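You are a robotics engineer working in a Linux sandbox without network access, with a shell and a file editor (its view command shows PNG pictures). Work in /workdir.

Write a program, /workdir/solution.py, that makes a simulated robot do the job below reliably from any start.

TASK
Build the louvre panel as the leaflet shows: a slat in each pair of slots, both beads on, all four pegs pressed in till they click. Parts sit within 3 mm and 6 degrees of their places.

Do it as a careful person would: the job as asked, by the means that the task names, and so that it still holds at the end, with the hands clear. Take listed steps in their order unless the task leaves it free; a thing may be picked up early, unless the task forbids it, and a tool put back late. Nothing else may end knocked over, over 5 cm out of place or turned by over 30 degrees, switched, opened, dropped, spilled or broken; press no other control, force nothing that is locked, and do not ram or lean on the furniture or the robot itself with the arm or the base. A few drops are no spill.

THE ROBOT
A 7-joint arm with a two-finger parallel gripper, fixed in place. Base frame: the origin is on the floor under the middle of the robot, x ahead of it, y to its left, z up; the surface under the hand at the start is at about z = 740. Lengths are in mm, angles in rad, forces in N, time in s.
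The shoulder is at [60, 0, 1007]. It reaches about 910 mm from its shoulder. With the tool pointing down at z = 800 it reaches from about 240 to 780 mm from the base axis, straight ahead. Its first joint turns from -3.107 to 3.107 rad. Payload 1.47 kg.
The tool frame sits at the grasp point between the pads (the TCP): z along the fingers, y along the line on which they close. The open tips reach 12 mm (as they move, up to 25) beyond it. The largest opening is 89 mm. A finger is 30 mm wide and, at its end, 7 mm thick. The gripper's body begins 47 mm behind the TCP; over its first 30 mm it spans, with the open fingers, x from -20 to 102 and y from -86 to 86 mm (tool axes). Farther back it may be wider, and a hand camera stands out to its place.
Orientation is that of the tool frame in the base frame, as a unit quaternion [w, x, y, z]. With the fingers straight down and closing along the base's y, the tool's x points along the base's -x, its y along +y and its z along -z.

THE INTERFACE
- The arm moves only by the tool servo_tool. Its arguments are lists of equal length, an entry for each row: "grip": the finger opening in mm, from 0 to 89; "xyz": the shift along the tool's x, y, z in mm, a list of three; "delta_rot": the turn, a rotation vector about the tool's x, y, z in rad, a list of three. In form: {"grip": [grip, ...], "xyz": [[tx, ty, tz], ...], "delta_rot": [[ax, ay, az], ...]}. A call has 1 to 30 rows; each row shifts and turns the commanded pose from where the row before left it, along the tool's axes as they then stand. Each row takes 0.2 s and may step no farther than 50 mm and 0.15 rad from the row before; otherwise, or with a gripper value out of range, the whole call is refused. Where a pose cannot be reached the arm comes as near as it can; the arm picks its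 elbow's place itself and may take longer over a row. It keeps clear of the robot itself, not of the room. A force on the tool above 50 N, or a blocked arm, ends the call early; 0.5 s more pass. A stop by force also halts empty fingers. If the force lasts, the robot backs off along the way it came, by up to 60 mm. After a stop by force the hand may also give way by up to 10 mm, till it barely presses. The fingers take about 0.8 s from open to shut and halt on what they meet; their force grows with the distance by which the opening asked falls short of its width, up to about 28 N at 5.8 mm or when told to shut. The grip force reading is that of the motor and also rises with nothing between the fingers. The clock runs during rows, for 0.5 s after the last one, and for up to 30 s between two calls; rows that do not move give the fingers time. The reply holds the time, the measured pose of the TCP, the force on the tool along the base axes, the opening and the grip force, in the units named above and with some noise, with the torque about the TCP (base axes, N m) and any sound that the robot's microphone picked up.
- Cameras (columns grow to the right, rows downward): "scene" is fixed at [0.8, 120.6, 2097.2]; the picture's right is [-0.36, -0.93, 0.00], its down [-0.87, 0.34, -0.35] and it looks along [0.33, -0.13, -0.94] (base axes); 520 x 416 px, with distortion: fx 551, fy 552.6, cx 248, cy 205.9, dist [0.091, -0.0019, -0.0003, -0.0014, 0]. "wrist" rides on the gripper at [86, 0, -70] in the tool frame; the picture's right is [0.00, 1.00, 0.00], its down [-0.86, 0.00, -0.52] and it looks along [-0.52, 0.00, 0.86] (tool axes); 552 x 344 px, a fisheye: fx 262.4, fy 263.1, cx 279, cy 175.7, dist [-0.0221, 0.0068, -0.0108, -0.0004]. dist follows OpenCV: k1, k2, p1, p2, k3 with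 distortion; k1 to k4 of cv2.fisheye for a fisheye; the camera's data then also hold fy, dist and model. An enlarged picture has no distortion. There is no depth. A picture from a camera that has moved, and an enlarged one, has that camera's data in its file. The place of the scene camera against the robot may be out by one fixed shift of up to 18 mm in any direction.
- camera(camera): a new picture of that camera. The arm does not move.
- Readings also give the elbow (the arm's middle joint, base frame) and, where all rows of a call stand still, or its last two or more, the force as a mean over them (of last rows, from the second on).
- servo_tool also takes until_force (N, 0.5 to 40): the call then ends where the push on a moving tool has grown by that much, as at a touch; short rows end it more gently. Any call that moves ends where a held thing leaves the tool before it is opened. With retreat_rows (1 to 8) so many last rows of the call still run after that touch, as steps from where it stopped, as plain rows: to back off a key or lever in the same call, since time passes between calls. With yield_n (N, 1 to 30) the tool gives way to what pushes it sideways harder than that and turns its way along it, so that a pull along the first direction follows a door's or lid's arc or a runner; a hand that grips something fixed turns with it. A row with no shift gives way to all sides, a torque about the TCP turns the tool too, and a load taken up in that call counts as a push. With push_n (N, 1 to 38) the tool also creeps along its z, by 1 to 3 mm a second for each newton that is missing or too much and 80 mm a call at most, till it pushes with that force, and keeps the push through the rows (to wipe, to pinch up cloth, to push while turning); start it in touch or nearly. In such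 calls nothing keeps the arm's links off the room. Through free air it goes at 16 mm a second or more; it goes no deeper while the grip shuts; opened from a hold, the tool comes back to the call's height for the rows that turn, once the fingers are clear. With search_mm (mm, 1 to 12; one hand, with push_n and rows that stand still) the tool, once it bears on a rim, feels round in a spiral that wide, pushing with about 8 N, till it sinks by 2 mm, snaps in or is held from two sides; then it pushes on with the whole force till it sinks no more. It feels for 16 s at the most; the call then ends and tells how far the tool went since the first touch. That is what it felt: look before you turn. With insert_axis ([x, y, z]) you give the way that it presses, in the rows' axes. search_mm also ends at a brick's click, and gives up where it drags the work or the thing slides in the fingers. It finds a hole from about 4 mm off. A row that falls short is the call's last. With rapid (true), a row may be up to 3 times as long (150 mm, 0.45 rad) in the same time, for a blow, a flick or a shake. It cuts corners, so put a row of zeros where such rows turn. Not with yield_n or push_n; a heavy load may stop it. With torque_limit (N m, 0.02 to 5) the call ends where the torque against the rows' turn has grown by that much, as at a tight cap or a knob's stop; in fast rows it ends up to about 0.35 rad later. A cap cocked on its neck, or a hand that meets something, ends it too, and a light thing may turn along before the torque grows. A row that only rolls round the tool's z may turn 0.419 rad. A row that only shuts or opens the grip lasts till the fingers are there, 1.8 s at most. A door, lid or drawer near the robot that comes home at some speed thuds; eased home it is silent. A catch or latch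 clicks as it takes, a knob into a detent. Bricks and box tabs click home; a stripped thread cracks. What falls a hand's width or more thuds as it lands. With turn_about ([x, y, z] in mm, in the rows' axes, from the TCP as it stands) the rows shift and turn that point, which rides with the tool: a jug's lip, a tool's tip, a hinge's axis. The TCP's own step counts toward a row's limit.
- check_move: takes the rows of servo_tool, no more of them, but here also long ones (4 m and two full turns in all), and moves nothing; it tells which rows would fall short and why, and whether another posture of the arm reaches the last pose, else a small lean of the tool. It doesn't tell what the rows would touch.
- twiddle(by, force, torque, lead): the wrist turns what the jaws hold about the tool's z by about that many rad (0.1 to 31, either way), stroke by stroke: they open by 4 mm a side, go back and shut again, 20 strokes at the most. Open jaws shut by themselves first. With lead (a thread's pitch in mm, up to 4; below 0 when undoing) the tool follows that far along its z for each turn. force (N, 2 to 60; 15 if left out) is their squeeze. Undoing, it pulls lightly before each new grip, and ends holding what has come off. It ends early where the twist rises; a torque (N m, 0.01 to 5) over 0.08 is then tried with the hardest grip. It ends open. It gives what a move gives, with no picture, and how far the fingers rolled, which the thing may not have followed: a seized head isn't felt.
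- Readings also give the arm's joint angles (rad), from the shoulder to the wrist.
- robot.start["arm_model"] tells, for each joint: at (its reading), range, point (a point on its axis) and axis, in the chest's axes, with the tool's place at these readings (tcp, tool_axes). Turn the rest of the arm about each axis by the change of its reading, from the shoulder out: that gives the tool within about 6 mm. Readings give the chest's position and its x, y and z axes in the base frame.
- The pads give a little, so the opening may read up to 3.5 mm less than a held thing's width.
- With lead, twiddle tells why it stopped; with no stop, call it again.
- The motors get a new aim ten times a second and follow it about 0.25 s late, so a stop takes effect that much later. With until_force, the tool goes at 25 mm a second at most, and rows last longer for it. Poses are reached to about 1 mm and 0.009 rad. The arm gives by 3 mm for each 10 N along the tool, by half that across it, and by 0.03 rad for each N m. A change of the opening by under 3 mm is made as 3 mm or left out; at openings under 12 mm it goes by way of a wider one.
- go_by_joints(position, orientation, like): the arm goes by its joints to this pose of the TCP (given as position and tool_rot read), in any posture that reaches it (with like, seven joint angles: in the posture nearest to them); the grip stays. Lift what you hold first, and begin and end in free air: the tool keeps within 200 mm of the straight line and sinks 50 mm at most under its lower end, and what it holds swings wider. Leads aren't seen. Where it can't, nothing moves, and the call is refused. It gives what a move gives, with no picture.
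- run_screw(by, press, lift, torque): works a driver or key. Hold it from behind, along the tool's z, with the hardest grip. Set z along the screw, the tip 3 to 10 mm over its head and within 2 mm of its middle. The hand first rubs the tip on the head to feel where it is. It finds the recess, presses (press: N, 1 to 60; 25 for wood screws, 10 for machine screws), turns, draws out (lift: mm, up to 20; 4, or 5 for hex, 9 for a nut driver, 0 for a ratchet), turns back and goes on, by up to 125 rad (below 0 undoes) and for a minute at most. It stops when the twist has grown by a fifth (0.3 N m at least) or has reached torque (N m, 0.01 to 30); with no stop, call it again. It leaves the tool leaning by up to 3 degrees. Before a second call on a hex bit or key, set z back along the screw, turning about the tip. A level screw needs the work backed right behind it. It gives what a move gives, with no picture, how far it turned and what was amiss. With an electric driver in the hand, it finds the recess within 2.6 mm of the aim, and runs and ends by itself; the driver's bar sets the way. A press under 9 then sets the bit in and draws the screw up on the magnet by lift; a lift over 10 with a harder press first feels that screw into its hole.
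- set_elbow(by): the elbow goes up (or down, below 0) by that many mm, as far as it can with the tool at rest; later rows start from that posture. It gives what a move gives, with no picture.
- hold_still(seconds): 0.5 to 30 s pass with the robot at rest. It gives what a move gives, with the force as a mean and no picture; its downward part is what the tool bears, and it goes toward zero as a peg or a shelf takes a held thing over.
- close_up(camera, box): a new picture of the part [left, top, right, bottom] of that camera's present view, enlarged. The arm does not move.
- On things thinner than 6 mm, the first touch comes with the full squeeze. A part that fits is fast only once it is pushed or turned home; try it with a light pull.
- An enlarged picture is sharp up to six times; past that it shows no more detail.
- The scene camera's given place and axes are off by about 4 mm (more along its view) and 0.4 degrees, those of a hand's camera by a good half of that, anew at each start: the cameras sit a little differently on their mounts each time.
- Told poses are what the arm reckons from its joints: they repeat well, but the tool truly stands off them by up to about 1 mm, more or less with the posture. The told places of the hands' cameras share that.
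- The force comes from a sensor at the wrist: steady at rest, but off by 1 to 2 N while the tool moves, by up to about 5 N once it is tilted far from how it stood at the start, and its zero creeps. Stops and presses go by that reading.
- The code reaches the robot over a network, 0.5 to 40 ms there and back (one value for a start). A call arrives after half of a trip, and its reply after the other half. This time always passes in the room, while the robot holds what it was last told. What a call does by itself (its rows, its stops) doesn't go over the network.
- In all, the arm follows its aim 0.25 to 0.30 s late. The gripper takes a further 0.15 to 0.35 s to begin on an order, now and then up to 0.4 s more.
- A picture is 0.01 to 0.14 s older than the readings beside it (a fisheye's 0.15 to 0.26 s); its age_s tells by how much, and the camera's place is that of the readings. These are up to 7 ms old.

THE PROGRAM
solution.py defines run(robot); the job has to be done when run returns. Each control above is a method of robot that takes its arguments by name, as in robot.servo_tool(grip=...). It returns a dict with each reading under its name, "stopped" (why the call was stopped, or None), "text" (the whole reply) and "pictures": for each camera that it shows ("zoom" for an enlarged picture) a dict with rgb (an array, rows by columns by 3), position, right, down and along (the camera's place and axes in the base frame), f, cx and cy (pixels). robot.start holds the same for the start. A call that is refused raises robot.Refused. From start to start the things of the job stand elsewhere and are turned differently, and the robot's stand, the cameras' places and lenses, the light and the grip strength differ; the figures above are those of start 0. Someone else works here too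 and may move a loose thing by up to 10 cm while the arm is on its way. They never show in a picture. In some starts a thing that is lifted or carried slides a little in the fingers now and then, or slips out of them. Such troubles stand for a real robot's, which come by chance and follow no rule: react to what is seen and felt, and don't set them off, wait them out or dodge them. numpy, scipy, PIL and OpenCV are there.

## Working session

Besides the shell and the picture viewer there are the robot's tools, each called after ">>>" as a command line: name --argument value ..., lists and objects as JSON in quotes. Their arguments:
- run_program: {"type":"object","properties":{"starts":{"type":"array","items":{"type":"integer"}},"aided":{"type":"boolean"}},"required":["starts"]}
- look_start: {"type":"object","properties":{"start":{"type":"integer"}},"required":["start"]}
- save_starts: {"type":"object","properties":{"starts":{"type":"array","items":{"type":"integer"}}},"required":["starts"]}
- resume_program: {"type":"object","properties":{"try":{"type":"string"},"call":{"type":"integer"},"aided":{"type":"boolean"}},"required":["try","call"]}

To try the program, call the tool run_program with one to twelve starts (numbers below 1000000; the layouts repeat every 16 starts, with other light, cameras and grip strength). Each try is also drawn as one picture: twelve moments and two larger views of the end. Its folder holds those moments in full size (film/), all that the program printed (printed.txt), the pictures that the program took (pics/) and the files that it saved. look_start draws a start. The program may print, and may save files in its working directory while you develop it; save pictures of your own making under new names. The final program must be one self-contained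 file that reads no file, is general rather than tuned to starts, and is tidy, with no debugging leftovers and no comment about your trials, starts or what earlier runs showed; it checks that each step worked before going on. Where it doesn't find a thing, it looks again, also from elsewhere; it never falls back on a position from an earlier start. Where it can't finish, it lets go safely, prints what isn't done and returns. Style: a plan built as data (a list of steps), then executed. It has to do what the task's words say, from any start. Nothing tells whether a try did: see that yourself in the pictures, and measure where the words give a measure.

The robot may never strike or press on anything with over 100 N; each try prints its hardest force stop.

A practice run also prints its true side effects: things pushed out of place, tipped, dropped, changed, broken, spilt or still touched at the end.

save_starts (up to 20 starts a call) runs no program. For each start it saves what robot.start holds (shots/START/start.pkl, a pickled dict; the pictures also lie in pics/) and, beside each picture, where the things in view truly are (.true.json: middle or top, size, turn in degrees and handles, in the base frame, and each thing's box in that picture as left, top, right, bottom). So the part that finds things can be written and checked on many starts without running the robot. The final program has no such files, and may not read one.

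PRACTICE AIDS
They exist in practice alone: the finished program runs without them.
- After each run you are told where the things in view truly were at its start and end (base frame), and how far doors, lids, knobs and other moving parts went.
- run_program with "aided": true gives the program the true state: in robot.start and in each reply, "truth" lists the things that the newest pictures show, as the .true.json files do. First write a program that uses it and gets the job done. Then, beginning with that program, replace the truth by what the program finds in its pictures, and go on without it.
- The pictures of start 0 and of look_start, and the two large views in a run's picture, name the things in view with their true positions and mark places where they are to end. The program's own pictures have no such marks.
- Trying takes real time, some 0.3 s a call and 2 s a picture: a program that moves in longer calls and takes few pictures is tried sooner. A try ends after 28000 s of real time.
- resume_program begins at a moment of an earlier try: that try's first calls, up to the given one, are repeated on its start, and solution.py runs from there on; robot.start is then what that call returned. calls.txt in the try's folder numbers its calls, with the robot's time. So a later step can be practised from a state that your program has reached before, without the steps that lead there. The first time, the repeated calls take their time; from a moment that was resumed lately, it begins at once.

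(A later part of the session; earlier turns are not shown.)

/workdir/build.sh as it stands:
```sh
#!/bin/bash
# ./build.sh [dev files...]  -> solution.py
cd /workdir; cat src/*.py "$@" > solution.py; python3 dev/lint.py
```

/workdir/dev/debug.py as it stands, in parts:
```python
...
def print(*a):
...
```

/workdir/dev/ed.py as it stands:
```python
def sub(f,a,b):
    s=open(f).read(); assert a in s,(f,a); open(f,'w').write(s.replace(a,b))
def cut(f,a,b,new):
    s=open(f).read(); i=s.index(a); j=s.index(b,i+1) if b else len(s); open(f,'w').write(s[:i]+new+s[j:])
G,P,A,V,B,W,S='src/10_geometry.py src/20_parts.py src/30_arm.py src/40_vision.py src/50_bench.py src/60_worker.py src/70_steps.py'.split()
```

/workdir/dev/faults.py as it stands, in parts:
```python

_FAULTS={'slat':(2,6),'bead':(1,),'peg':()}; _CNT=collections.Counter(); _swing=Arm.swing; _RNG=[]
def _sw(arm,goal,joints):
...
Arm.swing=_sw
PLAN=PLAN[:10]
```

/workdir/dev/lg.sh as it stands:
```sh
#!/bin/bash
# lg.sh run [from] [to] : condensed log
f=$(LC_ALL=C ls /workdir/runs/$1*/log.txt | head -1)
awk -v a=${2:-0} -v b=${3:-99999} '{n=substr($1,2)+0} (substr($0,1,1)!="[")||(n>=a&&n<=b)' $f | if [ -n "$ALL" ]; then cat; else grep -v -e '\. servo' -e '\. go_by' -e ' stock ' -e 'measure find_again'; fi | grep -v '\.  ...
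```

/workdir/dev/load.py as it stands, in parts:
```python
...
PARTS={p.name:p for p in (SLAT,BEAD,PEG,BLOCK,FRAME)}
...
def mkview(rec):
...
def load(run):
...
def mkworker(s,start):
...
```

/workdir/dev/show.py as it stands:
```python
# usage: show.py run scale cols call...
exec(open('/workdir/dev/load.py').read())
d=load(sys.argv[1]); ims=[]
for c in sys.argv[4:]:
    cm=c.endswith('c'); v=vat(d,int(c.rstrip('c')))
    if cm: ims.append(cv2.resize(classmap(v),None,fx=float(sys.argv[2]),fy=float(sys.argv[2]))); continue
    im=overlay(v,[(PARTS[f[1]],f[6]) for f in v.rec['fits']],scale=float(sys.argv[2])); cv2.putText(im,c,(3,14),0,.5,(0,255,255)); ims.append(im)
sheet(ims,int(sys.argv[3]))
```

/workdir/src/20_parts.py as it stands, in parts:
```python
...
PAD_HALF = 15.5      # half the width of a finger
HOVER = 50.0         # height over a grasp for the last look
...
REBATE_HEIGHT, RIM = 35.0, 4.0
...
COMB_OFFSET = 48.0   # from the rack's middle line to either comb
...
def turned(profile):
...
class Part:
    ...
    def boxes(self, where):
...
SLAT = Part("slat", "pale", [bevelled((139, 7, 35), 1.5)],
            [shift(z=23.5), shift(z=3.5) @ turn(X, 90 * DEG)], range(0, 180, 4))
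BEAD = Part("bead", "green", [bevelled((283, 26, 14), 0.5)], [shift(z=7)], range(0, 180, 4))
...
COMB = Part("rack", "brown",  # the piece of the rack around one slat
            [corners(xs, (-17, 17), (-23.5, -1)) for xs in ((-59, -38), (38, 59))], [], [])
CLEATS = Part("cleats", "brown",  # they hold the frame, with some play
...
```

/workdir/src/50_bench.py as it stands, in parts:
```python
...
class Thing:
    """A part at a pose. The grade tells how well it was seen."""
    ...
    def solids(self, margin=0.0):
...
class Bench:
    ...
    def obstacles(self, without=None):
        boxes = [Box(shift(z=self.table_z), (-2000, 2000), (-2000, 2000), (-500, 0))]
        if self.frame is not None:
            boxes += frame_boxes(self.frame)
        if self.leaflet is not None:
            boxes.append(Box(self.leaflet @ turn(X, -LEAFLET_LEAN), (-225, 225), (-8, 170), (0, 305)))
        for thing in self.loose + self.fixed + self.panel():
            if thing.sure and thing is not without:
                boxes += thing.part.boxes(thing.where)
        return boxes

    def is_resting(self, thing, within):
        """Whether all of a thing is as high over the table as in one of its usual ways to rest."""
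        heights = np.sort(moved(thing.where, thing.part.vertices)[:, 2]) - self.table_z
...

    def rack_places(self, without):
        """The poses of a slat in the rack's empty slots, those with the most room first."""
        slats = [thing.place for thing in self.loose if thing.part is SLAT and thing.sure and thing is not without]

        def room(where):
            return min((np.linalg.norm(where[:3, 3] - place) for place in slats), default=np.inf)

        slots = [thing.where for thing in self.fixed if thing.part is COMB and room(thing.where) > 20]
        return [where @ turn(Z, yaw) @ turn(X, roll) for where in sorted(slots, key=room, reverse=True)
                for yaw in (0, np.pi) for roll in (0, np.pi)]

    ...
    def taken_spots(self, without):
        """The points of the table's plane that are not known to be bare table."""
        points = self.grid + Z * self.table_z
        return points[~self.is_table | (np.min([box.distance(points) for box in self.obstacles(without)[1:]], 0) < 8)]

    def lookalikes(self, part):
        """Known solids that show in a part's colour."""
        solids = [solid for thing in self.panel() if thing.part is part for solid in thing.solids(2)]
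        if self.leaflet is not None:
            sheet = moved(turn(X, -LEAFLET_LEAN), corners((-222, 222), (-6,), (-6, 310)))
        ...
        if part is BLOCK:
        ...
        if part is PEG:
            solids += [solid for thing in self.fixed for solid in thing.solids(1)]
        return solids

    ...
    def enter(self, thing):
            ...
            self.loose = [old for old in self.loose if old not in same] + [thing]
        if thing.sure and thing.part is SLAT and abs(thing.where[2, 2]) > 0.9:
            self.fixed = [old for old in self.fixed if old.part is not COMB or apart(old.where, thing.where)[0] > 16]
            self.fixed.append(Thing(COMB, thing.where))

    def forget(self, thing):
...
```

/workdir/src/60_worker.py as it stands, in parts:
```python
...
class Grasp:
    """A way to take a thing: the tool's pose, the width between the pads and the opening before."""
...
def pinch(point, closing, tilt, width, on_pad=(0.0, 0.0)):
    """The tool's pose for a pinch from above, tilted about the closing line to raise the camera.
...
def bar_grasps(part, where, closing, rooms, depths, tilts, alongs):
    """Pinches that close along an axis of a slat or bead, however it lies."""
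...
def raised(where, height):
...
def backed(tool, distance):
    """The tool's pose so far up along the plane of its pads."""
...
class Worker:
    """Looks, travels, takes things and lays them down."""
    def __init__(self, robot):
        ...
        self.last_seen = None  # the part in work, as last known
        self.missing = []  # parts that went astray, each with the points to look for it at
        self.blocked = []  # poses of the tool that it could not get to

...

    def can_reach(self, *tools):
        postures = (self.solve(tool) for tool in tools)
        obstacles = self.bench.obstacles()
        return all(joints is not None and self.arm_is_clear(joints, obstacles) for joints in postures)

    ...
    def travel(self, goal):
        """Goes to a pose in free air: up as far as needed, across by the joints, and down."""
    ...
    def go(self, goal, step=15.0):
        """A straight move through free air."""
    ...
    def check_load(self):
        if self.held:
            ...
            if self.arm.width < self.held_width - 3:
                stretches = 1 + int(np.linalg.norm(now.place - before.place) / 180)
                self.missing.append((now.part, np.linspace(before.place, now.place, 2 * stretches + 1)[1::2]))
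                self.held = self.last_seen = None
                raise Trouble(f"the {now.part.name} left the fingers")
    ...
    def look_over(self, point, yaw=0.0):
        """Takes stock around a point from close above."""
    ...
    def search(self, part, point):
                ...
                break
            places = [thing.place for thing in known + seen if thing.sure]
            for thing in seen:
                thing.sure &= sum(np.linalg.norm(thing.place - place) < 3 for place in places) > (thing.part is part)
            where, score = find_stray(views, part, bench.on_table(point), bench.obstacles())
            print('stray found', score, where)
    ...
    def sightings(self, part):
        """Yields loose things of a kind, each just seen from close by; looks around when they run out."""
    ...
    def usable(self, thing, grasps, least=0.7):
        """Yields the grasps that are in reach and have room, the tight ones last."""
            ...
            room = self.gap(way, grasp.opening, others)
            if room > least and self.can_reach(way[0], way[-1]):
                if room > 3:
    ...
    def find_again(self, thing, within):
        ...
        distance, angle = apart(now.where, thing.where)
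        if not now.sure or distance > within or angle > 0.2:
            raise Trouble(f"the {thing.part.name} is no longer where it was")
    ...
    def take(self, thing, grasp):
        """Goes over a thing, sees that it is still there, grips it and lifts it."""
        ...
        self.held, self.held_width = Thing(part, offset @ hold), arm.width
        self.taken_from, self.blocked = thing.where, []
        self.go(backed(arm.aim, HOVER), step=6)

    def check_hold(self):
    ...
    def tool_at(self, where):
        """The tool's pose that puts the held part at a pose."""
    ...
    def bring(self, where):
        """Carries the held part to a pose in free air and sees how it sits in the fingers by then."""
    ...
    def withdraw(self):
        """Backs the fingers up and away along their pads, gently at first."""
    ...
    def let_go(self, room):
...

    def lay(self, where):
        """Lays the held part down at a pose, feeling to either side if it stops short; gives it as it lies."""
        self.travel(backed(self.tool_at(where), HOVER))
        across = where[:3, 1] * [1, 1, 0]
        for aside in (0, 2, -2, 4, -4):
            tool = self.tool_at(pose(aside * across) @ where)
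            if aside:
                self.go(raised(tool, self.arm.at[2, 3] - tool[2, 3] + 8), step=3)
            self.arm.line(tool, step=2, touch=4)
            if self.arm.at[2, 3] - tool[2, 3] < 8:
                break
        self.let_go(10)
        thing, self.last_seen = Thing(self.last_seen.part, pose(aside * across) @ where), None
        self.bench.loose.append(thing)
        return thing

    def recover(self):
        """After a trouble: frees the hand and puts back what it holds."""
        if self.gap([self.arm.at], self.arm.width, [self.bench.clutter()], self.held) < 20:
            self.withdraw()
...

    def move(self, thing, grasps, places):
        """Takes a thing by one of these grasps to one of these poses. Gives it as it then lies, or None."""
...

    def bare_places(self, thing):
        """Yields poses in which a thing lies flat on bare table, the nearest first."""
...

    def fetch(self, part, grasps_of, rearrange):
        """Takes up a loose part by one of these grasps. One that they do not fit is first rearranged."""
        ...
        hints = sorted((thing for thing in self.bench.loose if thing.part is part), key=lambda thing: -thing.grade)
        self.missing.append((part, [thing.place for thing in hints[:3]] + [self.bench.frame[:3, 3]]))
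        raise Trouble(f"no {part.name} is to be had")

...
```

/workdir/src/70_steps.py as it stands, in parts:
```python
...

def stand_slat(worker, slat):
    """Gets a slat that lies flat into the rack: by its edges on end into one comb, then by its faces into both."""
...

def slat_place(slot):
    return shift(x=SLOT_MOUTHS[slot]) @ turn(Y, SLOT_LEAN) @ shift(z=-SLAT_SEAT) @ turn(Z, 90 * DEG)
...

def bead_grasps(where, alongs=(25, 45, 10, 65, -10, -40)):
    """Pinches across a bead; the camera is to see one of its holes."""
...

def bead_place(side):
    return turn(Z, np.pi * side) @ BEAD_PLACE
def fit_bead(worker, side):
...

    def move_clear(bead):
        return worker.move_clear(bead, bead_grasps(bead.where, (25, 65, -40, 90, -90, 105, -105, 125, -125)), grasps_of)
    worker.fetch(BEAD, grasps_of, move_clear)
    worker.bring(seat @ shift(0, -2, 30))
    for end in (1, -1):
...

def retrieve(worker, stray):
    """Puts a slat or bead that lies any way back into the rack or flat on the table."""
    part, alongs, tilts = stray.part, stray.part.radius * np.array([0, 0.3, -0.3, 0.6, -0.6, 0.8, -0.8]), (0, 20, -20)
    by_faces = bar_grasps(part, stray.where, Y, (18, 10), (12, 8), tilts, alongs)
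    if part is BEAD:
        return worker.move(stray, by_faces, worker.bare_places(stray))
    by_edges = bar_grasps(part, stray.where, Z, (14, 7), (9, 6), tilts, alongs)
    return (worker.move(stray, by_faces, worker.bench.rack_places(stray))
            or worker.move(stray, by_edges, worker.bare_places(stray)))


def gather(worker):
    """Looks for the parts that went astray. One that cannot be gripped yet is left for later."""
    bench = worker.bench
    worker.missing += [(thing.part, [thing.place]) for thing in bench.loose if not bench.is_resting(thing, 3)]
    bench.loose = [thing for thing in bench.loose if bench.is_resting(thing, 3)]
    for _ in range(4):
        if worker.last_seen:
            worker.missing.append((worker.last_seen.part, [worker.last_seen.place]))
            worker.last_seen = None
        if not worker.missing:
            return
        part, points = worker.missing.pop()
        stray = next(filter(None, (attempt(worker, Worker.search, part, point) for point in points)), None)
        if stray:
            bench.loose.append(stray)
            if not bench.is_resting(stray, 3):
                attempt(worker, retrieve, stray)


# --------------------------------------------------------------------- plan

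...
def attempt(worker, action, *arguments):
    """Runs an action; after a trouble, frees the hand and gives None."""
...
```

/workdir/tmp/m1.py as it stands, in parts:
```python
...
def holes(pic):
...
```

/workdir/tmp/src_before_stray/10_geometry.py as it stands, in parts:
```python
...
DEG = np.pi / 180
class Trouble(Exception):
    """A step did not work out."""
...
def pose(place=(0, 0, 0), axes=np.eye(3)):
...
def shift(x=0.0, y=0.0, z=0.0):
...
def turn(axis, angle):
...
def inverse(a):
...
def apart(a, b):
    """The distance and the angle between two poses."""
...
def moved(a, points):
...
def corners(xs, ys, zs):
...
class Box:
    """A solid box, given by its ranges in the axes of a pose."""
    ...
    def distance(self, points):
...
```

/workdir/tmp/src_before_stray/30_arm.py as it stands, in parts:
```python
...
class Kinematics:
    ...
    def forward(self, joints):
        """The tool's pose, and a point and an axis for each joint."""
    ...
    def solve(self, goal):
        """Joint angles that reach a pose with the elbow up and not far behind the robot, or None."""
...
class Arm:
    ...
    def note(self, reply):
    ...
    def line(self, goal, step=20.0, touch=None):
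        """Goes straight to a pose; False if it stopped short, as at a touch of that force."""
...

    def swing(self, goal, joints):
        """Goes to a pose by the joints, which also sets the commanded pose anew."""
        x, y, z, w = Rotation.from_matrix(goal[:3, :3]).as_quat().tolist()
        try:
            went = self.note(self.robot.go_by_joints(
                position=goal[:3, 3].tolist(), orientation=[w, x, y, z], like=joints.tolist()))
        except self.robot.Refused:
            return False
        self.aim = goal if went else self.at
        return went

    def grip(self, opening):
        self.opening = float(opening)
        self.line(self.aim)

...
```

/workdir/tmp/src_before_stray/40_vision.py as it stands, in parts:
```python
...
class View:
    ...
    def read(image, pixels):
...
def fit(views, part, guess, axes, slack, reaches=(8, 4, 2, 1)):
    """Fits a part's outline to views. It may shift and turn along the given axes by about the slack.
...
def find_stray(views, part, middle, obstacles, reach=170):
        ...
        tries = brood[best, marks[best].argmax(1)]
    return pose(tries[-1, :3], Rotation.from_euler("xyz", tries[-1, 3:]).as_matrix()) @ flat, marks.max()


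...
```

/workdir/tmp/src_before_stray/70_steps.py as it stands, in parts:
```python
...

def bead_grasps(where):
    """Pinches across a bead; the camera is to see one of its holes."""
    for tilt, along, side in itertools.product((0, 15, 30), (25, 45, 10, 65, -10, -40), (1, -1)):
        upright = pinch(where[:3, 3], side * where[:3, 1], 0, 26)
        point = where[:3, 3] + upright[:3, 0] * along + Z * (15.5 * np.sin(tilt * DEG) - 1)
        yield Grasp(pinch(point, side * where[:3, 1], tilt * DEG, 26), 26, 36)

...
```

View /workdir/tmp/a.png

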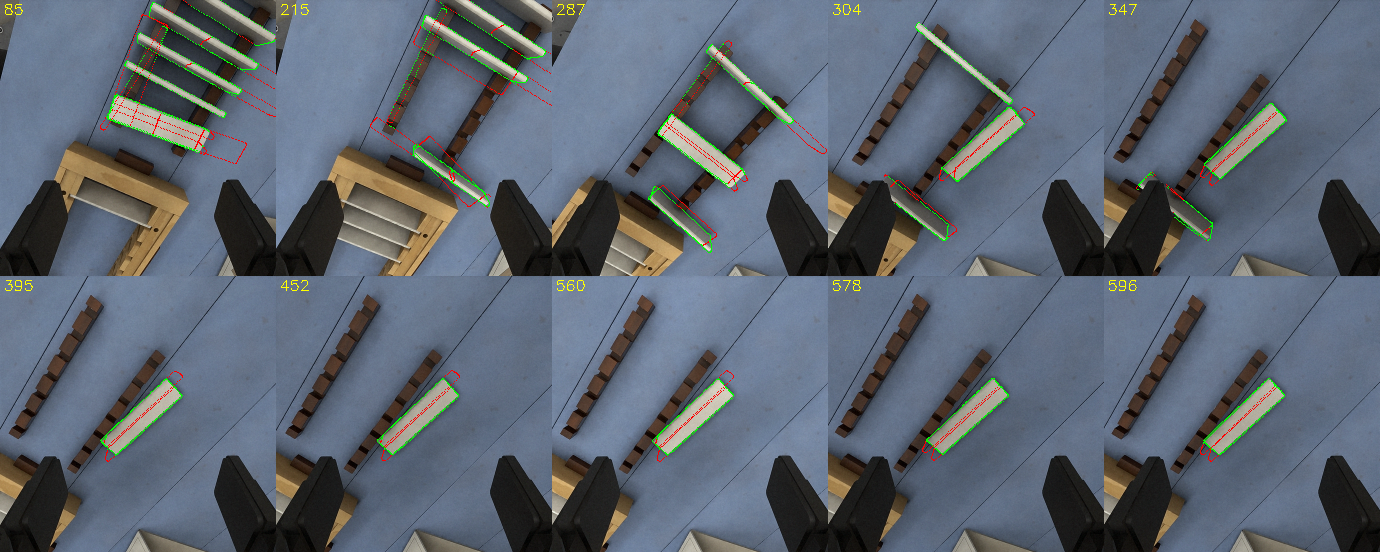

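```bash
cd /workdir && for r in "211 216" "306 312" "396 402" "642 648" "762 794"; do ALL=1 W=190 N=200 dev/lg.sh 026_start10 $r | grep -v -e stock | tail -12; echo; done; ALL=1 W=190 dev/lg.sh 026_start13 384 427 | grep -e measure -e TROUBLE -e '^.42[2-6]';  python3 dev/show.py 026_start10 0.5 5 94 186 229 311 366 417 567 664 744 802
```

```text
[212] measure find_again slat grade 0.87 [ 0.37 -0.1 0. ] [0. 0. 0.01] true-fit [-0.7 -0.7 -1.3] tilt 0
[213] . servo t 364.6 [537.3, 434.6, 795.0] F [1.0, 0.5, 0.0] w 7.2   
[214] . servo t 366.9 [537.7, 434.6, 845.4] F [0.6, 0.2, 0.0] w 6.8   
[215] . servo t 368.0 [537.6, 434.4, 865.7] F [0.7, 0.4, -0.7] w 6.8   
[216] . go_by t 369.8 [561.3, 211.8, 845.4] F [0.9, -0.3, -0.8] w 0.0  the held thing left the tool 
[216] TROUBLE the slat left the fingers

[306] . servo t 537.6 [535.3, 434.7, 795.3] F [0.7, 0.1, 0.4] w 7.2   
[307] . servo t 540.0 [535.3, 434.7, 845.4] F [1.1, 0.1, -0.2] w 6.8   
[308] . servo t 541.0 [535.5, 435.0, 865.3] F [0.3, 0.2, -0.3] w 6.8   
[309] . go_by t 543.3 [530.9, 79.4, 843.0] F [0.9, 0.1, 0.2] w 6.8   
[311] measure check_hold slat grade 0.49 [ 0.74 -0.26 -0.77] [-0.03 0.02 -0.45] true-fit [-2.4 0.4 1.1] tilt 35
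[311] TROUBLE the slat cannot be made out in the fingers
[312] . servo t 545.8 [531.6, 75.8, 848.2] F [1.1, 0.1, 0.0] w 6.8   

[397] . servo t 687.8 [535.2, 57.7, 931.2] F [1.0, 0.4, -0.1] w 64.8   
[398] . go_by t 691.2 [555.9, 45.5, 819.3] F [1.1, 0.2, -0.4] w 64.8   
[400] measure find_again slat grade 0.79 [-0.28 -0.32 0. ] [-0. -0. 0.08] true-fit [-0.9 -0.2 -1.3] tilt 90
[401] . servo t 694.7 [555.7, 45.1, 815.1] F [1.0, 0.0, -0.1] w 44.8   
[402] . servo t 697.6 [555.6, 45.1, 777.5] F [0.9, 0.2, 0.6] w 44.8 touch stopped in row 12: TOUCHED 
[402] TROUBLE the fingers met something over the slat

[642] . servo t 1130.0 [467.0, 335.2, 832.9] F [1.0, -0.3, -0.1] w 6.8   
[643] . servo t 1132.4 [466.6, 335.3, 883.0] F [1.2, -0.2, -0.5] w 6.8   
[643] REFUSED go_by_joints it found no way there; nothing moved
[644] . servo t 1137.4 [498.4, 397.0, 854.9] F [0.7, -0.1, -0.5] w 6.8   {'out of reach, approached as far as the arm can': 'row 21 (row 21: joint 7 at its end (1 is at the shoulder); short 
[645] . servo t 1138.2 [498.4, 396.9, 853.9] F [0.7, -0.6, -0.6] w 6.8   {'out of reach, approached as far as the arm can': 'row 1 (row 1: joint 7 at its end (1 is at the shoulder); short by
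[645] TROUBLE a move fell short
[646] . servo t 1139.5 [494.9, 394.3, 858.5] F [0.6, -0.7, -0.8] w 6.8   
[647] . servo t 1140.6 [485.8, 388.5, 870.4] F [0.7, -0.3, -0.3] w 6.8   {'out of reach, approached as far as the arm can': 'row 3 (row 3: joint 7 at its end (1 is at the shoulder); short by
[647] TROUBLE in recovery a move fell short
[648] . go_by t 1143.8 [466.9, 335.2, 903.2] F [0.7, 0.2, -0.6] w 6.8   

[764] . go_by t 1332.3 [89.3, 482.9, 1104.8] F [1.0, -0.2, 0.3] w 88.8   
[767] . go_by t 1337.3 [463.2, 322.3, 951.3] F [0.7, 0.0, 0.5] w 88.8   
[770] . go_by t 1339.8 [516.1, 302.0, 931.2] F [1.0, -0.3, 0.6] w 88.8   
[773] . go_by t 1344.0 [329.1, -539.2, 1105.7] F [0.7, 0.0, 0.3] w 88.8   
[776] . go_by t 1347.6 [614.2, -237.3, 1105.7] F [0.4, 0.0, -0.1] w 88.8   
[779] . go_by t 1353.4 [651.8, 119.8, 1105.3] F [1.1, 0.3, 0.5] w 88.8   
[782] . go_by t 1359.1 [474.4, 438.7, 1105.4] F [0.7, -0.5, 0.0] w 88.8   
[785] . go_by t 1364.2 [96.9, 602.2, 1104.8] F [0.8, -0.3, 0.3] w 88.8   
[788] . go_by t 1367.6 [472.4, 316.2, 930.8] F [0.6, 0.0, 0.2] w 88.8   
[791] . go_by t 1370.8 [418.7, 345.6, 931.3] F [0.6, -0.1, 0.6] w 88.8   
[793] TROUBLE no slat is to be had
[794] . go_by t 1374.3 [504.5, 98.6, 939.1] F [0.8, 0.0, 0.1] w 88.8   

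[389] measure find_again bead grade 0.99 [-0.11 0.04 0. ] [0. 0. 0.03] true-fit [-1. 0.7 -0.9] tilt 0
[393] measure find_again bead grade 0.28 [-0.1 0.01 0. ] [0. 0. 0.04] true-fit [-0.9 0.7 -0.9] tilt 0
[393] TROUBLE the bead is no longer where it was
[405] TROUBLE check failed
[422] . servo t 673.5 [415.1, 380.8, 818.6] F [-0.2, 0.3, -0.6] w 26.0   
[423] . servo t 678.6 [415.1, 380.2, 778.1] F [-0.2, 0.2, 0.8] w 26.0 touch stopped in row 23: TOUCHED 
[424] . servo t 679.7 [417.2, 380.2, 786.2] F [-0.2, 0.3, -0.8] w 26.0   
[425] . servo t 681.6 [417.4, 380.9, 779.3] F [-0.9, 0.2, 2.6] w 0.0 touch stopped in row 7: TOUCHED 
[426] . servo t 682.7 [412.7, 381.5, 785.8] F [-0.2, 0.4, -0.3] w 0.0   
[426] TROUBLE the bead left the fingersTraceback (most recent call last):
  File "/workdir/dev/show.py", line 5, in <module>
    cm=c.endswith('c'); v=vat(d,int(c.rstrip('c')))
                          ~~~^^^^^^^^^^^^^^^^^^^^^^
  File "<string>", line 13, in vat
IndexError: list index out of range
```

View /workdir/tmp/a.png

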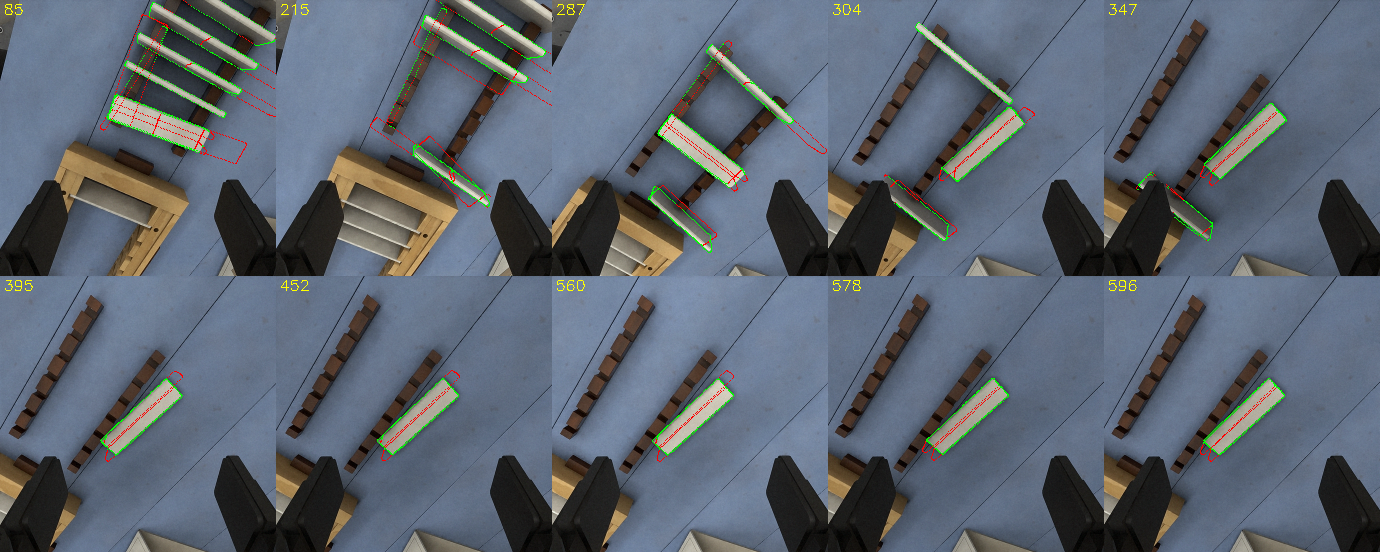

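```bash
cd /workdir && sed -i "s/^def vat.*/def vat(d,call): return mkview(min(d['views'][::-1],key=lambda r:abs(r['picture'].get('call')-call)))/" dev/load.py && python3 dev/show.py 026_start10 0.5 5 94 186 229 311 366 400 417 567 664 744; grep -h "check_hold slat" runs/02[356]*/log.txt | awk '{print $6}' | sort -n | head -30 | tr '\n' ' '; grep -h "check_hold bead" runs/02[356]*/log.txt | awk '{print $6}' | sort -n | head -8 | tr '\n' ' '
```

```text
0.49 0.71 0.71 0.72 0.72 0.76 0.77 0.78 0.78 0.78 0.78 0.79 0.79 0.79 0.79 0.79 0.79 0.79 0.79 0.79 0.80 0.80 0.80 0.80 0.80 0.80 0.80 0.81 0.81 0.81 0.88 0.89 0.92 0.95 0.95 0.95 0.95 0.96 
```

View /workdir/tmp/a.png

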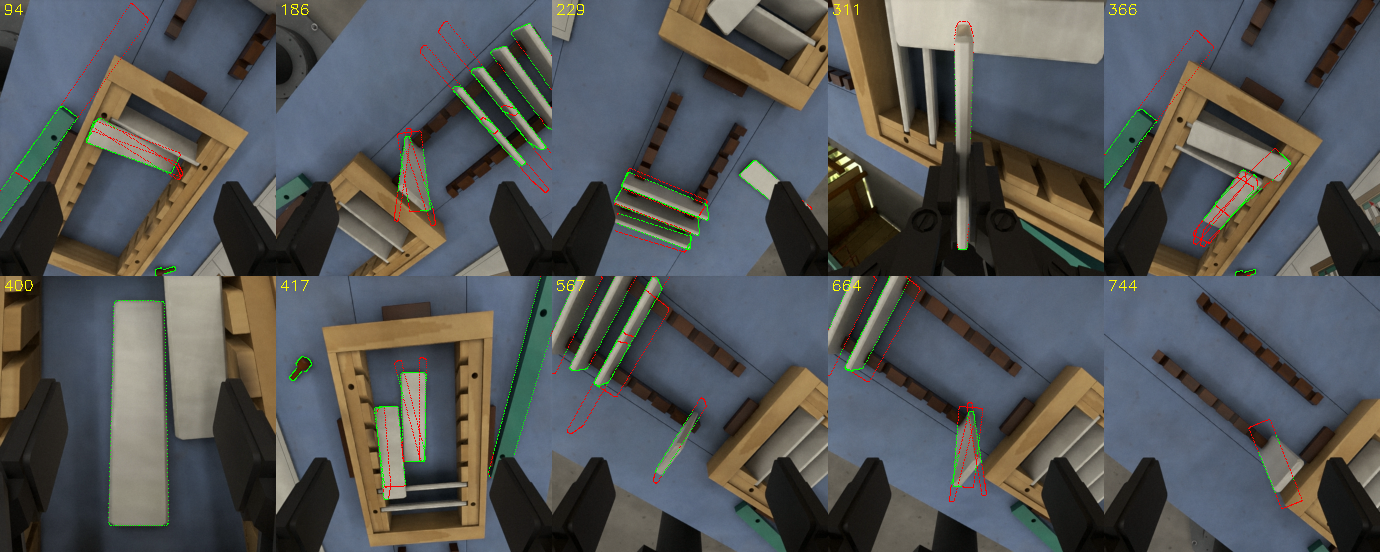

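```bash
cd /workdir && cat > tmp/e.py <<'EOF'
exec(open('dev/ed.py').read())
# combs: known only where a slat stands or was taken from
sub(P,"corners(xs, (-17, 17), (-23.5, -1))","corners(xs, (-17, 17), (-23.5, -4))")
sub(B,'''        if thing.sure and thing.part is SLAT and abs(thing.where[2, 2]) > 0.9:
            self.fixed = [old for old in self.fixed if old.part is not COMB or apart(old.where, thing.where)[0] > 16]
            self.fixed.append(Thing(COMB, thing.where))
''','''
    def note_slot(self, thing):
        """Remembers the slot of the rack that a slat is taken from."""
        if self.is_racked(thing) and all(apart(old.where, thing.where)[0] > 20 for old in self.fixed):
            self.fixed.append(Thing(COMB, thing.where))
''')
sub(B,'''                boxes += thing.part.boxes(thing.where)
        return boxes
''','''                boxes += thing.part.boxes(thing.where)
            if thing.sure and self.is_racked(thing):
                boxes += COMB.boxes(thing.where)
        return boxes
''')
sub(B,'''    def rack_places(''','''    def is_racked(self, thing):
        return thing.part is SLAT and abs(thing.where[2, 2]) > 0.9 and self.is_resting(thing, 0.5)

    def rack_places(''')
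sub(B,'''            solids += [solid for thing in self.fixed for solid in thing.solids(1)]
''','''            combs = [Thing(COMB, thing.where) for thing in self.loose if thing.sure and self.is_racked(thing)]
            solids += [solid for thing in self.fixed + combs for solid in thing.solids(1)]
''')
sub(W,'''        self.taken_from, self.blocked = thing.where, []
''','''        self.taken_from, self.blocked = thing.where, []
        self.bench.note_slot(thing)
''')
sub(W,"each with the points to look for it at","each with a point to look for it at")
sub(W,'''                stretches = 1 + int(np.linalg.norm(now.place - before.place) / 180)
                self.missing.append((now.part, np.linspace(before.place, now.place, 2 * stretches + 1)[1::2]))
''','''                count = int(1.5 + np.linalg.norm(now.place - before.place) / 170)
                self.missing += [(now.part, point) for point in np.linspace(now.place, before.place, count)]
''')
sub(W,'''        self.missing.append((part, [thing.place for thing in hints[:3]] + [self.bench.frame[:3, 3]]))
''','''        self.missing += [(part, thing.place) for thing in hints[:3]] + [(part, self.bench.frame[:3, 3])]
''')
cut(W,'            places = [thing.place for thing in known','            where, score = find_stray','''            rivals = [thing for thing in known + seen if thing.part is part and thing.sure]
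            for thing in set(rivals) - set(known):
                gaps = np.array([np.linalg.norm(thing.place - other.place) for other in rivals])
                thing.sure = (gaps < 3.5).sum() >= max(2, (gaps < 14).sum())
''')
sub(W,"        if not now.sure or distance > within or angle > 0.2:","        if now.grade < (0.2 if thing.part is BEAD else 0.5) or distance > within or angle > 0.2:")
cut(W,'    def lay(','    def recover','''    def lay(self, where):
        """Lays the held part down at a pose, feeling to either side for a slot of the rack; gives it as it lies."""
        part = self.held.part
        self.travel(backed(self.tool_at(where), HOVER))
        for aside in (0, 2, -2, 4, -4) if part is SLAT and abs(where[2, 1]) < 0.1 else (0,):
            thing = Thing(part, where @ shift(y=aside))
            tool = self.tool_at(thing.where)
            if aside:
                self.go(raised(tool, self.arm.at[2, 3] - tool[2, 3] + 8), step=3)
            self.arm.line(tool, step=2, touch=4)
            self.check_load()
            if self.arm.at[2, 3] - tool[2, 3] < 6:
                break
        self.let_go(10)
        self.last_seen = None
        self.bench.loose.append(thing)
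        return thing

''')
cut(W,'    def move(','    def bare_places','''    def plan_move(self, thing, grasps, places, without=None):
        """One of these grasps and one of these poses that the thing can be moved by and to, or None."""
        grasps = list(itertools.islice(self.usable(without or thing, grasps), 8))
        for where in places if grasps else ():
            for grasp in grasps:
                release = Grasp(raised(where @ inverse(thing.where) @ grasp.tool, 4), grasp.width, grasp.width + 10)
                if any(self.usable(without or thing, [release])):
                    return grasp, where
        return None

    def move(self, thing, grasps, places):
        """Moves a thing if that can be planned; gives it as it then lies, or None."""
        plan = self.plan_move(thing, grasps, places)
        if not plan:
            return None
        self.take(thing, plan[0])
        return self.lay(plan[1])

''')
cut(W,'    def fetch(',None,'''    def drag(self, thing, grasps):
        """Slides a thing under the shut finger tips to where one of these grasps has room, if there is such a place."""
        arm, skin = self.arm, moved(thing.where, thing.part.skin)
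        others = self.bench.obstacles(without=thing)[1:]

        def room(way):
            return min(box.distance(skin + way).min() for box in others)

        def frees(way):
            return (min(room(way * share) for share in (0.25, 0.5, 1)) > min(room(0), 0) - 1
                    and any(self.usable(thing, [Grasp(pose(way) @ g.tool, g.width, g.opening) for g in grasps], 5)))

        way = next(filter(frees, turned([(0, 15), (0, 30), (0, 50), (0, 80)])), None)
        presses = (Grasp(pinch(thing.where[:3, 3] + Z * 5, closing, tilt, 0, (-PAD_HALF * np.sign(tilt), 0)), 0, 0)
                   for tilt in (0, 25 * DEG) for closing in np.roll(turned([(0, 1)]), -9, 0))
        press = next(self.usable(thing, presses), None)
        if way is None or press is None:
            return False
        print('drag', way)
        arm.grip(0)
        self.travel(raised(press.tool, HOVER))
        self.bench.forget(thing)
        self.last_seen = Thing(thing.part, pose(way) @ thing.where)
        arm.line(raised(press.tool, -6), step=2, touch=3)
        arm.line(raised(arm.aim, -1.5))
        arm.line(pose(1.2 * way) @ arm.aim, step=3, touch=15)
        print('dragged', arm.force)
        self.withdraw()
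        self.look_over(self.last_seen.place)
        return True

    def move_clear(self, thing, grasps, next_grasps_of=None):
        """Moves a thing to bare table, where the next grasps have ample room. Drags one that cannot be gripped."""
        grasps = list(grasps)
        if not any(self.usable(thing, grasps)):
            return self.drag(thing, grasps)
        places = (where for where in self.bare_places(thing)
                  if not next_grasps_of or any(self.usable(thing, next_grasps_of(where), 6)))
        return self.move(thing, grasps, places)

    def fetch(self, part, grasps_of, rearrange):
        """Takes up a loose part by one of these grasps. One that they do not fit is first rearranged."""
        for _ in range(6):
            for thing in self.sightings(part):
                for grasp in self.usable(thing, grasps_of(thing.where)):
                    return self.take(thing, grasp)
                if rearrange(thing):
                    break
            else:
                break
        hints = sorted((thing for thing in self.bench.loose if thing.part is part), key=lambda thing: -thing.grade)
        self.missing += [(part, thing.place) for thing in hints[:3]] + [(part, self.bench.frame[:3, 3])]
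        raise Trouble(f"no {part.name} is to be had")


''')
cut(S,'def stand_slat','def slat_place','''def on_end_grasps(where):
    return bar_grasps(SLAT, where, Y, (40,), (24, 18), (45, -45, 35, -35, 55, -55), (0,))


def stand_slat(worker, slat):
    """Gets a slat that lies flat into the rack: by its edges on end into one comb, then by its faces into both."""
    slots = worker.bench.rack_places(slat)

    def grasps_of(where, tilts=(45, -45, 35, -35), alongs=(0, -20, 20)):
        return bar_grasps(SLAT, where, Z, (10,), (6.2,), tilts, alongs)

    def can_go_on(where):
        return worker.plan_move(Thing(SLAT, where), on_end_grasps(where), slots, without=slat)

    if abs(slat.where[2, 1]) < 0.9:
        return None
    on_end = (raised(slot @ shift(x=side * COMB_OFFSET) @ turn(Y, 90 * DEG), 52) for slot in slots for side in (1, -1))
    standing = worker.move(slat, grasps_of(slat.where), filter(can_go_on, on_end))
    if not standing:
        return worker.move_clear(slat, grasps_of(slat.where, (0, 20, -20), (0, 35, -35, 62, -62)), grasps_of)
    return worker.move(standing, on_end_grasps(standing.where), slots)


''')
cut(S,'def bead_grasps','def bead_place','''def bead_grasps(where):
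    """Pinches across a bead; the camera is to see one of its holes."""
    return bar_grasps(BEAD, where, Y, (10,), (8,), (0, 15, 30), (25, 45, 10, 65, -10, -40))


''')
cut(S,'    def move_clear(bead)','    worker.bring(seat @','''    worker.fetch(BEAD, grasps_of, lambda bead: worker.move_clear(bead, bead_grasps(bead.where), grasps_of))
''')
cut(S,'def retrieve','# ----','''def retrieve(worker, stray):
    """Puts a slat or bead that lies any way back into the rack or flat on the table."""
    part, where, tilts, alongs = stray.part, stray.where, (0, 20, -20), (0, 20, -20, 40, -40, 60, -60)
    if part is BEAD:
        return worker.move_clear(stray, bar_grasps(part, where, Y, (18, 10), (12, 8), tilts, alongs))
    slots = worker.bench.rack_places(stray)
    if abs(where[2, 0]) > 0.9:
        return worker.move(stray, on_end_grasps(where), slots)
    return (worker.move(stray, bar_grasps(part, where, Y, (18, 10), (14, 9), tilts, alongs), slots)
            or worker.move_clear(stray, bar_grasps(part, where, Z, (14, 7), (14, 9, 6), tilts, alongs)))


def gather(worker):
    """Looks for the parts that went astray and retrieves them, as well as those that had to be left before."""
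    bench = worker.bench
    for stray in [thing for thing in bench.loose if not bench.is_resting(thing, 3)]:
        attempt(worker, retrieve, stray)
    for _ in range(10):
        if worker.last_seen:
            worker.missing.insert(0, (worker.last_seen.part, worker.last_seen.place))
            worker.last_seen = None
        if not worker.missing:
            return
        stray = attempt(worker, Worker.search, *worker.missing.pop(0))
        if stray:
            bench.loose.append(stray)
            if not bench.is_resting(stray, 3):
                attempt(worker, retrieve, stray)


''')
cut(A,'    def swing(','    def grip','''    def swing(self, goal, joints):
        """Goes to a pose by the joints, in halves if that is refused. This also sets the commanded pose anew."""
        x, y, z, w = Rotation.from_matrix(goal[:3, :3]).as_quat().tolist()
        try:
            went = self.note(self.robot.go_by_joints(
                position=goal[:3, 3].tolist(), orientation=[w, x, y, z], like=joints.tolist()))
        except self.robot.Refused:
            half_way = (self.joints + joints) / 2
            return (np.abs(joints - self.joints).max() > 0.5
                    and self.swing(self.kinematics.forward(half_way)[0], half_way) and self.swing(goal, joints))
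        self.aim = goal if went else self.at
        return went

''')
EOF
python3 tmp/e.py; ./build.sh dev/debug.py
cat > tmp/t2.py <<'EOF'
exec(open('/workdir/dev/load.py').read())
cases=pickle.load(open('tmp/drops.pkl','rb')); found=pickle.load(open('tmp/strays.pkl','rb'))
for i,wh in found.items():
    run,s,recs=cases[i]; part=PARTS[s['part']]; vs=[mkview(r) for r in recs]
    tr=[x for v in vs for x in v.truth if x['name'].endswith(part.name)]
    x=min(tr,key=lambda x:np.linalg.norm(wh[:3,3]-x['centre']))
    w2,ag,_=fit(vs,part,wh,wh[:3,:3],(2,2,2,.1,.03,.03),(3,2,1))
    print(i,part.name,wh[:3,3]-x['centre'],'%.0f'%(np.arccos(abs(wh[2,2]))/DEG),'|',w2[:3,3]-x['centre'],'%.0f'%(np.arccos(abs(w2[2,2]))/DEG),'%.2f'%ag,x['tilt'])
EOF
python3 tmp/t2.py
```

```text
0 slat [-0.26  0.1   0.21] 89 | [-0.21 -0.36 -0.06] 74 0.84 102
1 slat [ 0.47 -0.38 -0.64] 77 | [-0.16 -0.4   0.23] 74 0.90 102
2 slat [0.29 1.16 1.55] 25 | [-0.05 -0.13  0.16] 21 0.66 21
3 bead [-0.87  0.16 -0.07] 6 | [ 0.15 -0.11 -0.64] 3 0.75 3
4 bead [-0.79  0.29  1.86] 14 | [-0.44  0.29  0.24] 16 0.85 16
6 slat [ 1.23 -0.8   2.68] 89 | [0.62 0.   0.04] 86 0.95 90
7 slat [-1.23 -1.74  2.43] 66 | [ 0.1  -0.31  2.28] 58 0.87 67
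8 slat [ 1.24 -1.46  1.69] 85 | [-0.39 -0.81  0.47] 89 0.75 88
9 slat [-0.98 -1.81 -0.88] 88 | [ 0.28 -0.32 -0.2 ] 86 0.93 89
10 bead [-0.92 -0.07  1.83] 3 | [-0.19 -0.87 -0.09] 4 0.86 0
11 bead [-1.16 -1.2   1.36] 5 | [-0.05 -0.53  0.44] 2 0.79 0
14 slat [-0.14 -3.77  2.96] 49 | [ 0.15 -3.   -2.05] 52 0.63 40
15 slat [ 0.08 -2.36 -1.94] 65 | [-0.45 -1.4  -0.79] 57 0.65 59
16 slat [ 1.24 -4.84  2.58] 52 | [ 0.27 -0.87  0.53] 37 0.62 39
17 bead [ 0.9   0.23 -0.88] 2 | [-0.19 -0.99 -0.49] 1 0.82 0
18 bead [-1.9  -0.26 -1.07] 15 | [ 0.11 -0.34 -0.37] 14 0.89 14
21 slat [-0.58 -1.27  0.64] 55 | [-1.22 -0.37 -0.43] 54 0.69 56
22 slat [-0.42  0.76 -0.28] 86 | [-1.56  0.5  -0.81] 86 0.91 89
23 slat [-0.56 -0.23 -0.39] 88 | [-2.22  0.09 -0.91] 89 0.89 89
24 slat [-0.87 -0.7   2.36] 88 | [-1.23 -0.27  0.01] 86 0.95 90
25 bead [-0.43 -0.63  0.48] 4 | [-1.07  0.75 -0.61] 4 0.94 180
26 bead [-2.21  2.08  0.49] 5 | [-0.82  1.44 -0.88] 2 0.97 0
```

```bash
cd /workdir && cat > tmp/e.py <<'EOF'
exec(open('dev/ed.py').read())
sub(V,'''    return pose(tries[-1, :3], Rotation.from_euler("xyz", tries[-1, 3:]).as_matrix()) @ flat, marks.max()
''','''    where = pose(tries[-1, :3], Rotation.from_euler("xyz", tries[-1, 3:]).as_matrix()) @ flat
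    return fit(views, part, where, where[:3, :3], (2, 2, 2, 0.1, 0.03, 0.03), (3, 2, 1))[0], marks.max()
''')
EOF
python3 tmp/e.py; cat > tmp/t3.py <<'EOF'
exec(open('/workdir/dev/load.py').read())
for run in sorted(glob.glob('runs/02[35]*')):
  n=int(run.split('start')[1]); d=load(run[5:]+'/')  if 0 else pickle.load(open(run+'/views.pkl','rb'))
  if 'states' not in d: continue
  s=[x for x in d['states'].values() if x['step']=='fit slat 1'][0]
  for k in (1,4):
    w=mkworker(s,n); b=w.bench; b.fixed=b.fixed[:1]
    sg=np.sign(np.mean([moved(inverse(b.frame),t.place)[0] for t in b.loose if t.part is SLAT and t.sure]))
    b.loose=[t for t in b.loose if t.part is not SLAT]; sl=[Thing(SLAT,b.frame@shift(sg*(239+32*j),0,-11.5)@turn(Z,90*DEG)) for j in range(7)]
    for t in sl[:k]: b.note_slot(t)
    b.loose+=sl[k:]; log=[]
    st=Thing(SLAT,b.frame@shift(sg*156,0,7.5)@turn(Z,90*DEG)@turn(X,90*DEG)); b.loose.append(st)
    def take(t,g): w.bench.forget(t); w._t=t; h=inverse(t.where)@g.tool; log.append('w%d/%d al%.0f dn%.0f'%(g.width,g.opening,moved(h,Z*24)[0],np.arccos(-g.tool[2,2])/DEG))
    def lay(where): t=Thing(w._t.part,where,2.); w.bench.loose.append(t); log.append('->%s'%moved(inverse(w.bench.frame),t.place).round().astype(int)); return t
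    w.take,w.lay=take,lay; t0=time.time()
    r=retrieve(w,st)
    for _ in range(2):
        if r and abs(r.where[2,1])>0.9: r=stand_slat(w,r)
    print(n,k,bool(r) and b.is_racked(r),' '.join(log),'%.1fs'%(time.time()-t0))
EOF
python3 tmp/t3.py
```

```text
1 1 False  0.4s
1 4 False  0.4s
10 1 False  0.5s
10 4 False  0.4s
12 1 False  1.0s
12 4 False  0.9s
2 1 False  0.8s
2 4 False  0.8s
4 1 False  0.3s
4 4 False  0.3s
5 1 False  1.1s
5 4 False  1.0s
6 1 False  0.7s
6 4 False  0.7s
7 1 False  1.0s
7 4 False  0.9s
11 1 False  0.2s
11 4 False  0.2s
13 1 False  0.4s
13 4 False  0.3s
14 1 False  0.4s
14 4 False  0.4s
15 1 False  1.1s
15 4 False  1.0s
16 1 False  0.7s
16 4 False  0.7s
18 1 False  0.8s
18 4 False  0.8s
8 1 False  0.8s
8 4 False  0.7s
9 1 False  0.8s
9 4 False  0.7s
```

```bash
cd /workdir && sed -i 's/(14, 7), (14, 9, 6), tilts/(14, 7), (10, 6), tilts/' src/70_steps.py && python3 tmp/t3.py
```

```text
1 1 True w35/49 al0 dn0 ->[-179 -159  -32] w35/45 al-0 dn45 ->[-239   48   40] w7/47 al-1 dn45 ->[-239    0  -12] 0.6s
1 4 True w35/49 al0 dn0 ->[-179 -159  -32] w35/45 al-0 dn45 ->[-239   48   40] w7/47 al-1 dn45 ->[-239    0  -12] 0.5s
10 1 False w35/49 al-0 dn0 ->[-296 -133  -31] w35/45 al-0 dn45 ->[-239  -48   40] 0.8s
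10 4 True w35/49 al-0 dn0 ->[ 40   3 -31] w35/45 al20 dn45 ->[-239  -48   40] w7/47 al-1 dn35 ->[-303    0  -11] 0.9s
12 1 True w35/49 al-0 dn0 ->[-142 -161  -31] w35/45 al-0 dn45 ->[-239   48   41] w7/47 al-1 dn35 ->[-239    0  -11] 0.5s
12 4 True w35/49 al-0 dn0 ->[-142 -161  -31] w35/45 al-0 dn45 ->[-239   48   41] w7/47 al-1 dn35 ->[-239    0  -11] 0.5s
2 1 True w35/49 al-0 dn0 ->[-167 -154  -32] w35/45 al-0 dn45 ->[-239  -48   41] w7/47 al-1 dn45 ->[-239    0  -11] 0.7s
2 4 True w35/49 al-0 dn0 ->[-167 -154  -32] w35/45 al-0 dn45 ->[-239  -48   41] w7/47 al-1 dn45 ->[-239    0  -11] 0.7s
4 1 False w35/49 al0 dn0 ->[-159 -161  -31] w35/45 al20 dn45 ->[-239  -48   41] 0.9s
4 4 True w35/49 al0 dn0 ->[-159 -161  -31] w35/45 al20 dn45 ->[-239  -48   41] w7/47 al-1 dn35 ->[-303    0  -11] 1.0s
5 1 True w35/49 al-0 dn0 ->[-17   4 -31] w35/45 al20 dn45 ->[-239   48   41] w7/47 al-1 dn45 ->[-239    0  -11] 0.8s
5 4 True w35/49 al-0 dn0 ->[-17   4 -31] w35/45 al20 dn45 ->[-239   48   41] w7/47 al-1 dn45 ->[-239    0  -11] 0.7s
6 1 True w35/49 al0 dn0 ->[-163  156  -31] w35/45 al-0 dn45 ->[-239   48   41] w7/47 al-1 dn45 ->[-239    0  -11] 0.4s
6 4 True w35/49 al0 dn0 ->[-163  156  -31] w35/45 al-0 dn45 ->[-239   48   41] w7/47 al-1 dn45 ->[-239    0  -11] 0.4s
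7 1 True w35/49 al-0 dn0 ->[-170  159  -32] w35/45 al-0 dn45 ->[-239   48   40] w7/47 al-1 dn45 ->[-239    0  -12] 0.6s
7 4 True w35/49 al-0 dn0 ->[-170  159  -32] w35/45 al-0 dn45 ->[-239   48   40] w7/47 al-1 dn45 ->[-239    0  -12] 0.6s
11 1 True w35/49 al0 dn0 ->[ -98 -168  -31] w35/45 al20 dn45 ->[-239   48   41] w7/47 al-1 dn45 ->[-239    0  -11] 0.5s
11 4 True w35/49 al0 dn0 ->[ -98 -168  -31] w35/45 al20 dn45 ->[-239   48   41] w7/47 al-1 dn45 ->[-239    0  -11] 0.5s
13 1 True w35/49 al-0 dnnan ->[-158 -158  -32] w35/45 al-0 dn45 ->[-239  -48   41] w7/47 al-0 dn55 ->[-239    0  -12] 0.8s
13 4 True w35/49 al-0 dnnan ->[-158 -158  -32] w35/45 al-0 dn45 ->[-239  -48   41] w7/47 al-0 dn55 ->[-239    0  -12] 0.7s
14 1 True w35/49 al-0 dn0 ->[-157 -157  -31] w35/45 al-0 dn45 ->[-239  -48   41] w7/47 al-0 dn55 ->[-239    0  -11] 0.8s
14 4 True w35/49 al-0 dn0 ->[-157 -157  -31] w35/45 al-0 dn45 ->[-239  -48   41] w7/47 al-0 dn55 ->[-239    0  -11] 0.8s
15 1 True w35/49 al-0 dn0 ->[-180  156  -32] w35/45 al-0 dn45 ->[-239   48   40] w7/47 al-1 dn45 ->[-239    0  -12] 0.7s
15 4 True w35/49 al-0 dn0 ->[-180  156  -32] w35/45 al-0 dn45 ->[-239   48   40] w7/47 al-1 dn45 ->[-239    0  -12] 0.7s
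16 1 True w35/49 al0 dn0 ->[-169  152  -31] w35/45 al-0 dn45 ->[-239   48   40] w7/47 al-1 dn35 ->[-239    0  -11] 0.5s
16 4 True w35/49 al0 dn0 ->[-169  152  -31] w35/45 al-0 dn45 ->[-239   48   40] w7/47 al-1 dn35 ->[-239    0  -11] 0.5s
18 1 True w35/49 al-0 dn0 ->[-151 -153  -31] w35/45 al-0 dn45 ->[-239  -48   41] w7/47 al-1 dn45 ->[-239    0  -11] 0.8s
18 4 True w35/49 al-0 dn0 ->[-151 -153  -31] w35/45 al-0 dn45 ->[-239  -48   41] w7/47 al-1 dn45 ->[-239    0  -11] 0.7s
8 1 True w35/49 al-0 dn0 ->[-23   0 -32] w35/45 al-0 dn35 ->[-239   48   40] w7/47 al-1 dn35 ->[-239    0  -12] 0.6s
8 4 True w35/49 al-0 dn0 ->[-23   0 -32] w35/45 al-0 dn35 ->[-239   48   40] w7/47 al-1 dn35 ->[-239    0  -12] 0.6s
9 1 True w35/49 al-0 dn0 ->[-18  -2 -32] w35/45 al-0 dn35 ->[-239   48   40] w7/47 al-1 dn35 ->[-239    0  -12] 0.6s
9 4 True w35/49 al-0 dn0 ->[-18  -2 -32] w35/45 al-0 dn35 ->[-239   48   40] w7/47 al-1 dn35 ->[-239    0  -12] 0.6s/workdir/tmp/t3.py:13: RuntimeWarning: invalid value encountered in arccos
  def take(t,g): w.bench.forget(t); w._t=t; h=inverse(t.where)@g.tool; log.append('w%d/%d al%.0f dn%.0f'%(g.width,g.opening,moved(h,Z*24)[0],np.arccos(-g.tool[2,2])/DEG))
```

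```bash
cd /workdir && cat > tmp/e.py <<'EOF'
exec(open('dev/ed.py').read())
sub(W,'''    def can_reach(self, *tools):
        postures = (self.solve(tool) for tool in tools)
        obstacles = self.bench.obstacles()
''','''    def can_reach(self, *tools, without=None):
        postures = (self.solve(tool) for tool in tools)
        obstacles = self.bench.obstacles(without)
''')
sub(W,"self.can_reach(way[0], way[-1]):","self.can_reach(way[0], way[-1], without=thing):")
sub(B,'''        return points[~self.is_table | (np.min([box.distance(points) for box in self.obstacles(without)[1:]], 0) < 8)]
''','''        boxes = self.obstacles(without)[1:] + [Box(self.frame, (-142, 142), (-60, 60), (-REBATE_HEIGHT, 0))]
        return points[~self.is_table | (np.min([box.distance(points) for box in boxes], 0) < 8)]
''')
sub('dev/faults.py',"'slat':(2,6)","'slat':(1,3)")
sub('dev/faults.py',"PLAN=PLAN[:10]","PLAN=PLAN[:4]+PLAN[8:10]")
EOF
python3 tmp/e.py; python3 tmp/t3.py 2>&1 | grep -c True; ./build.sh dev/debug.py dev/faults.py
```

```text
32
```

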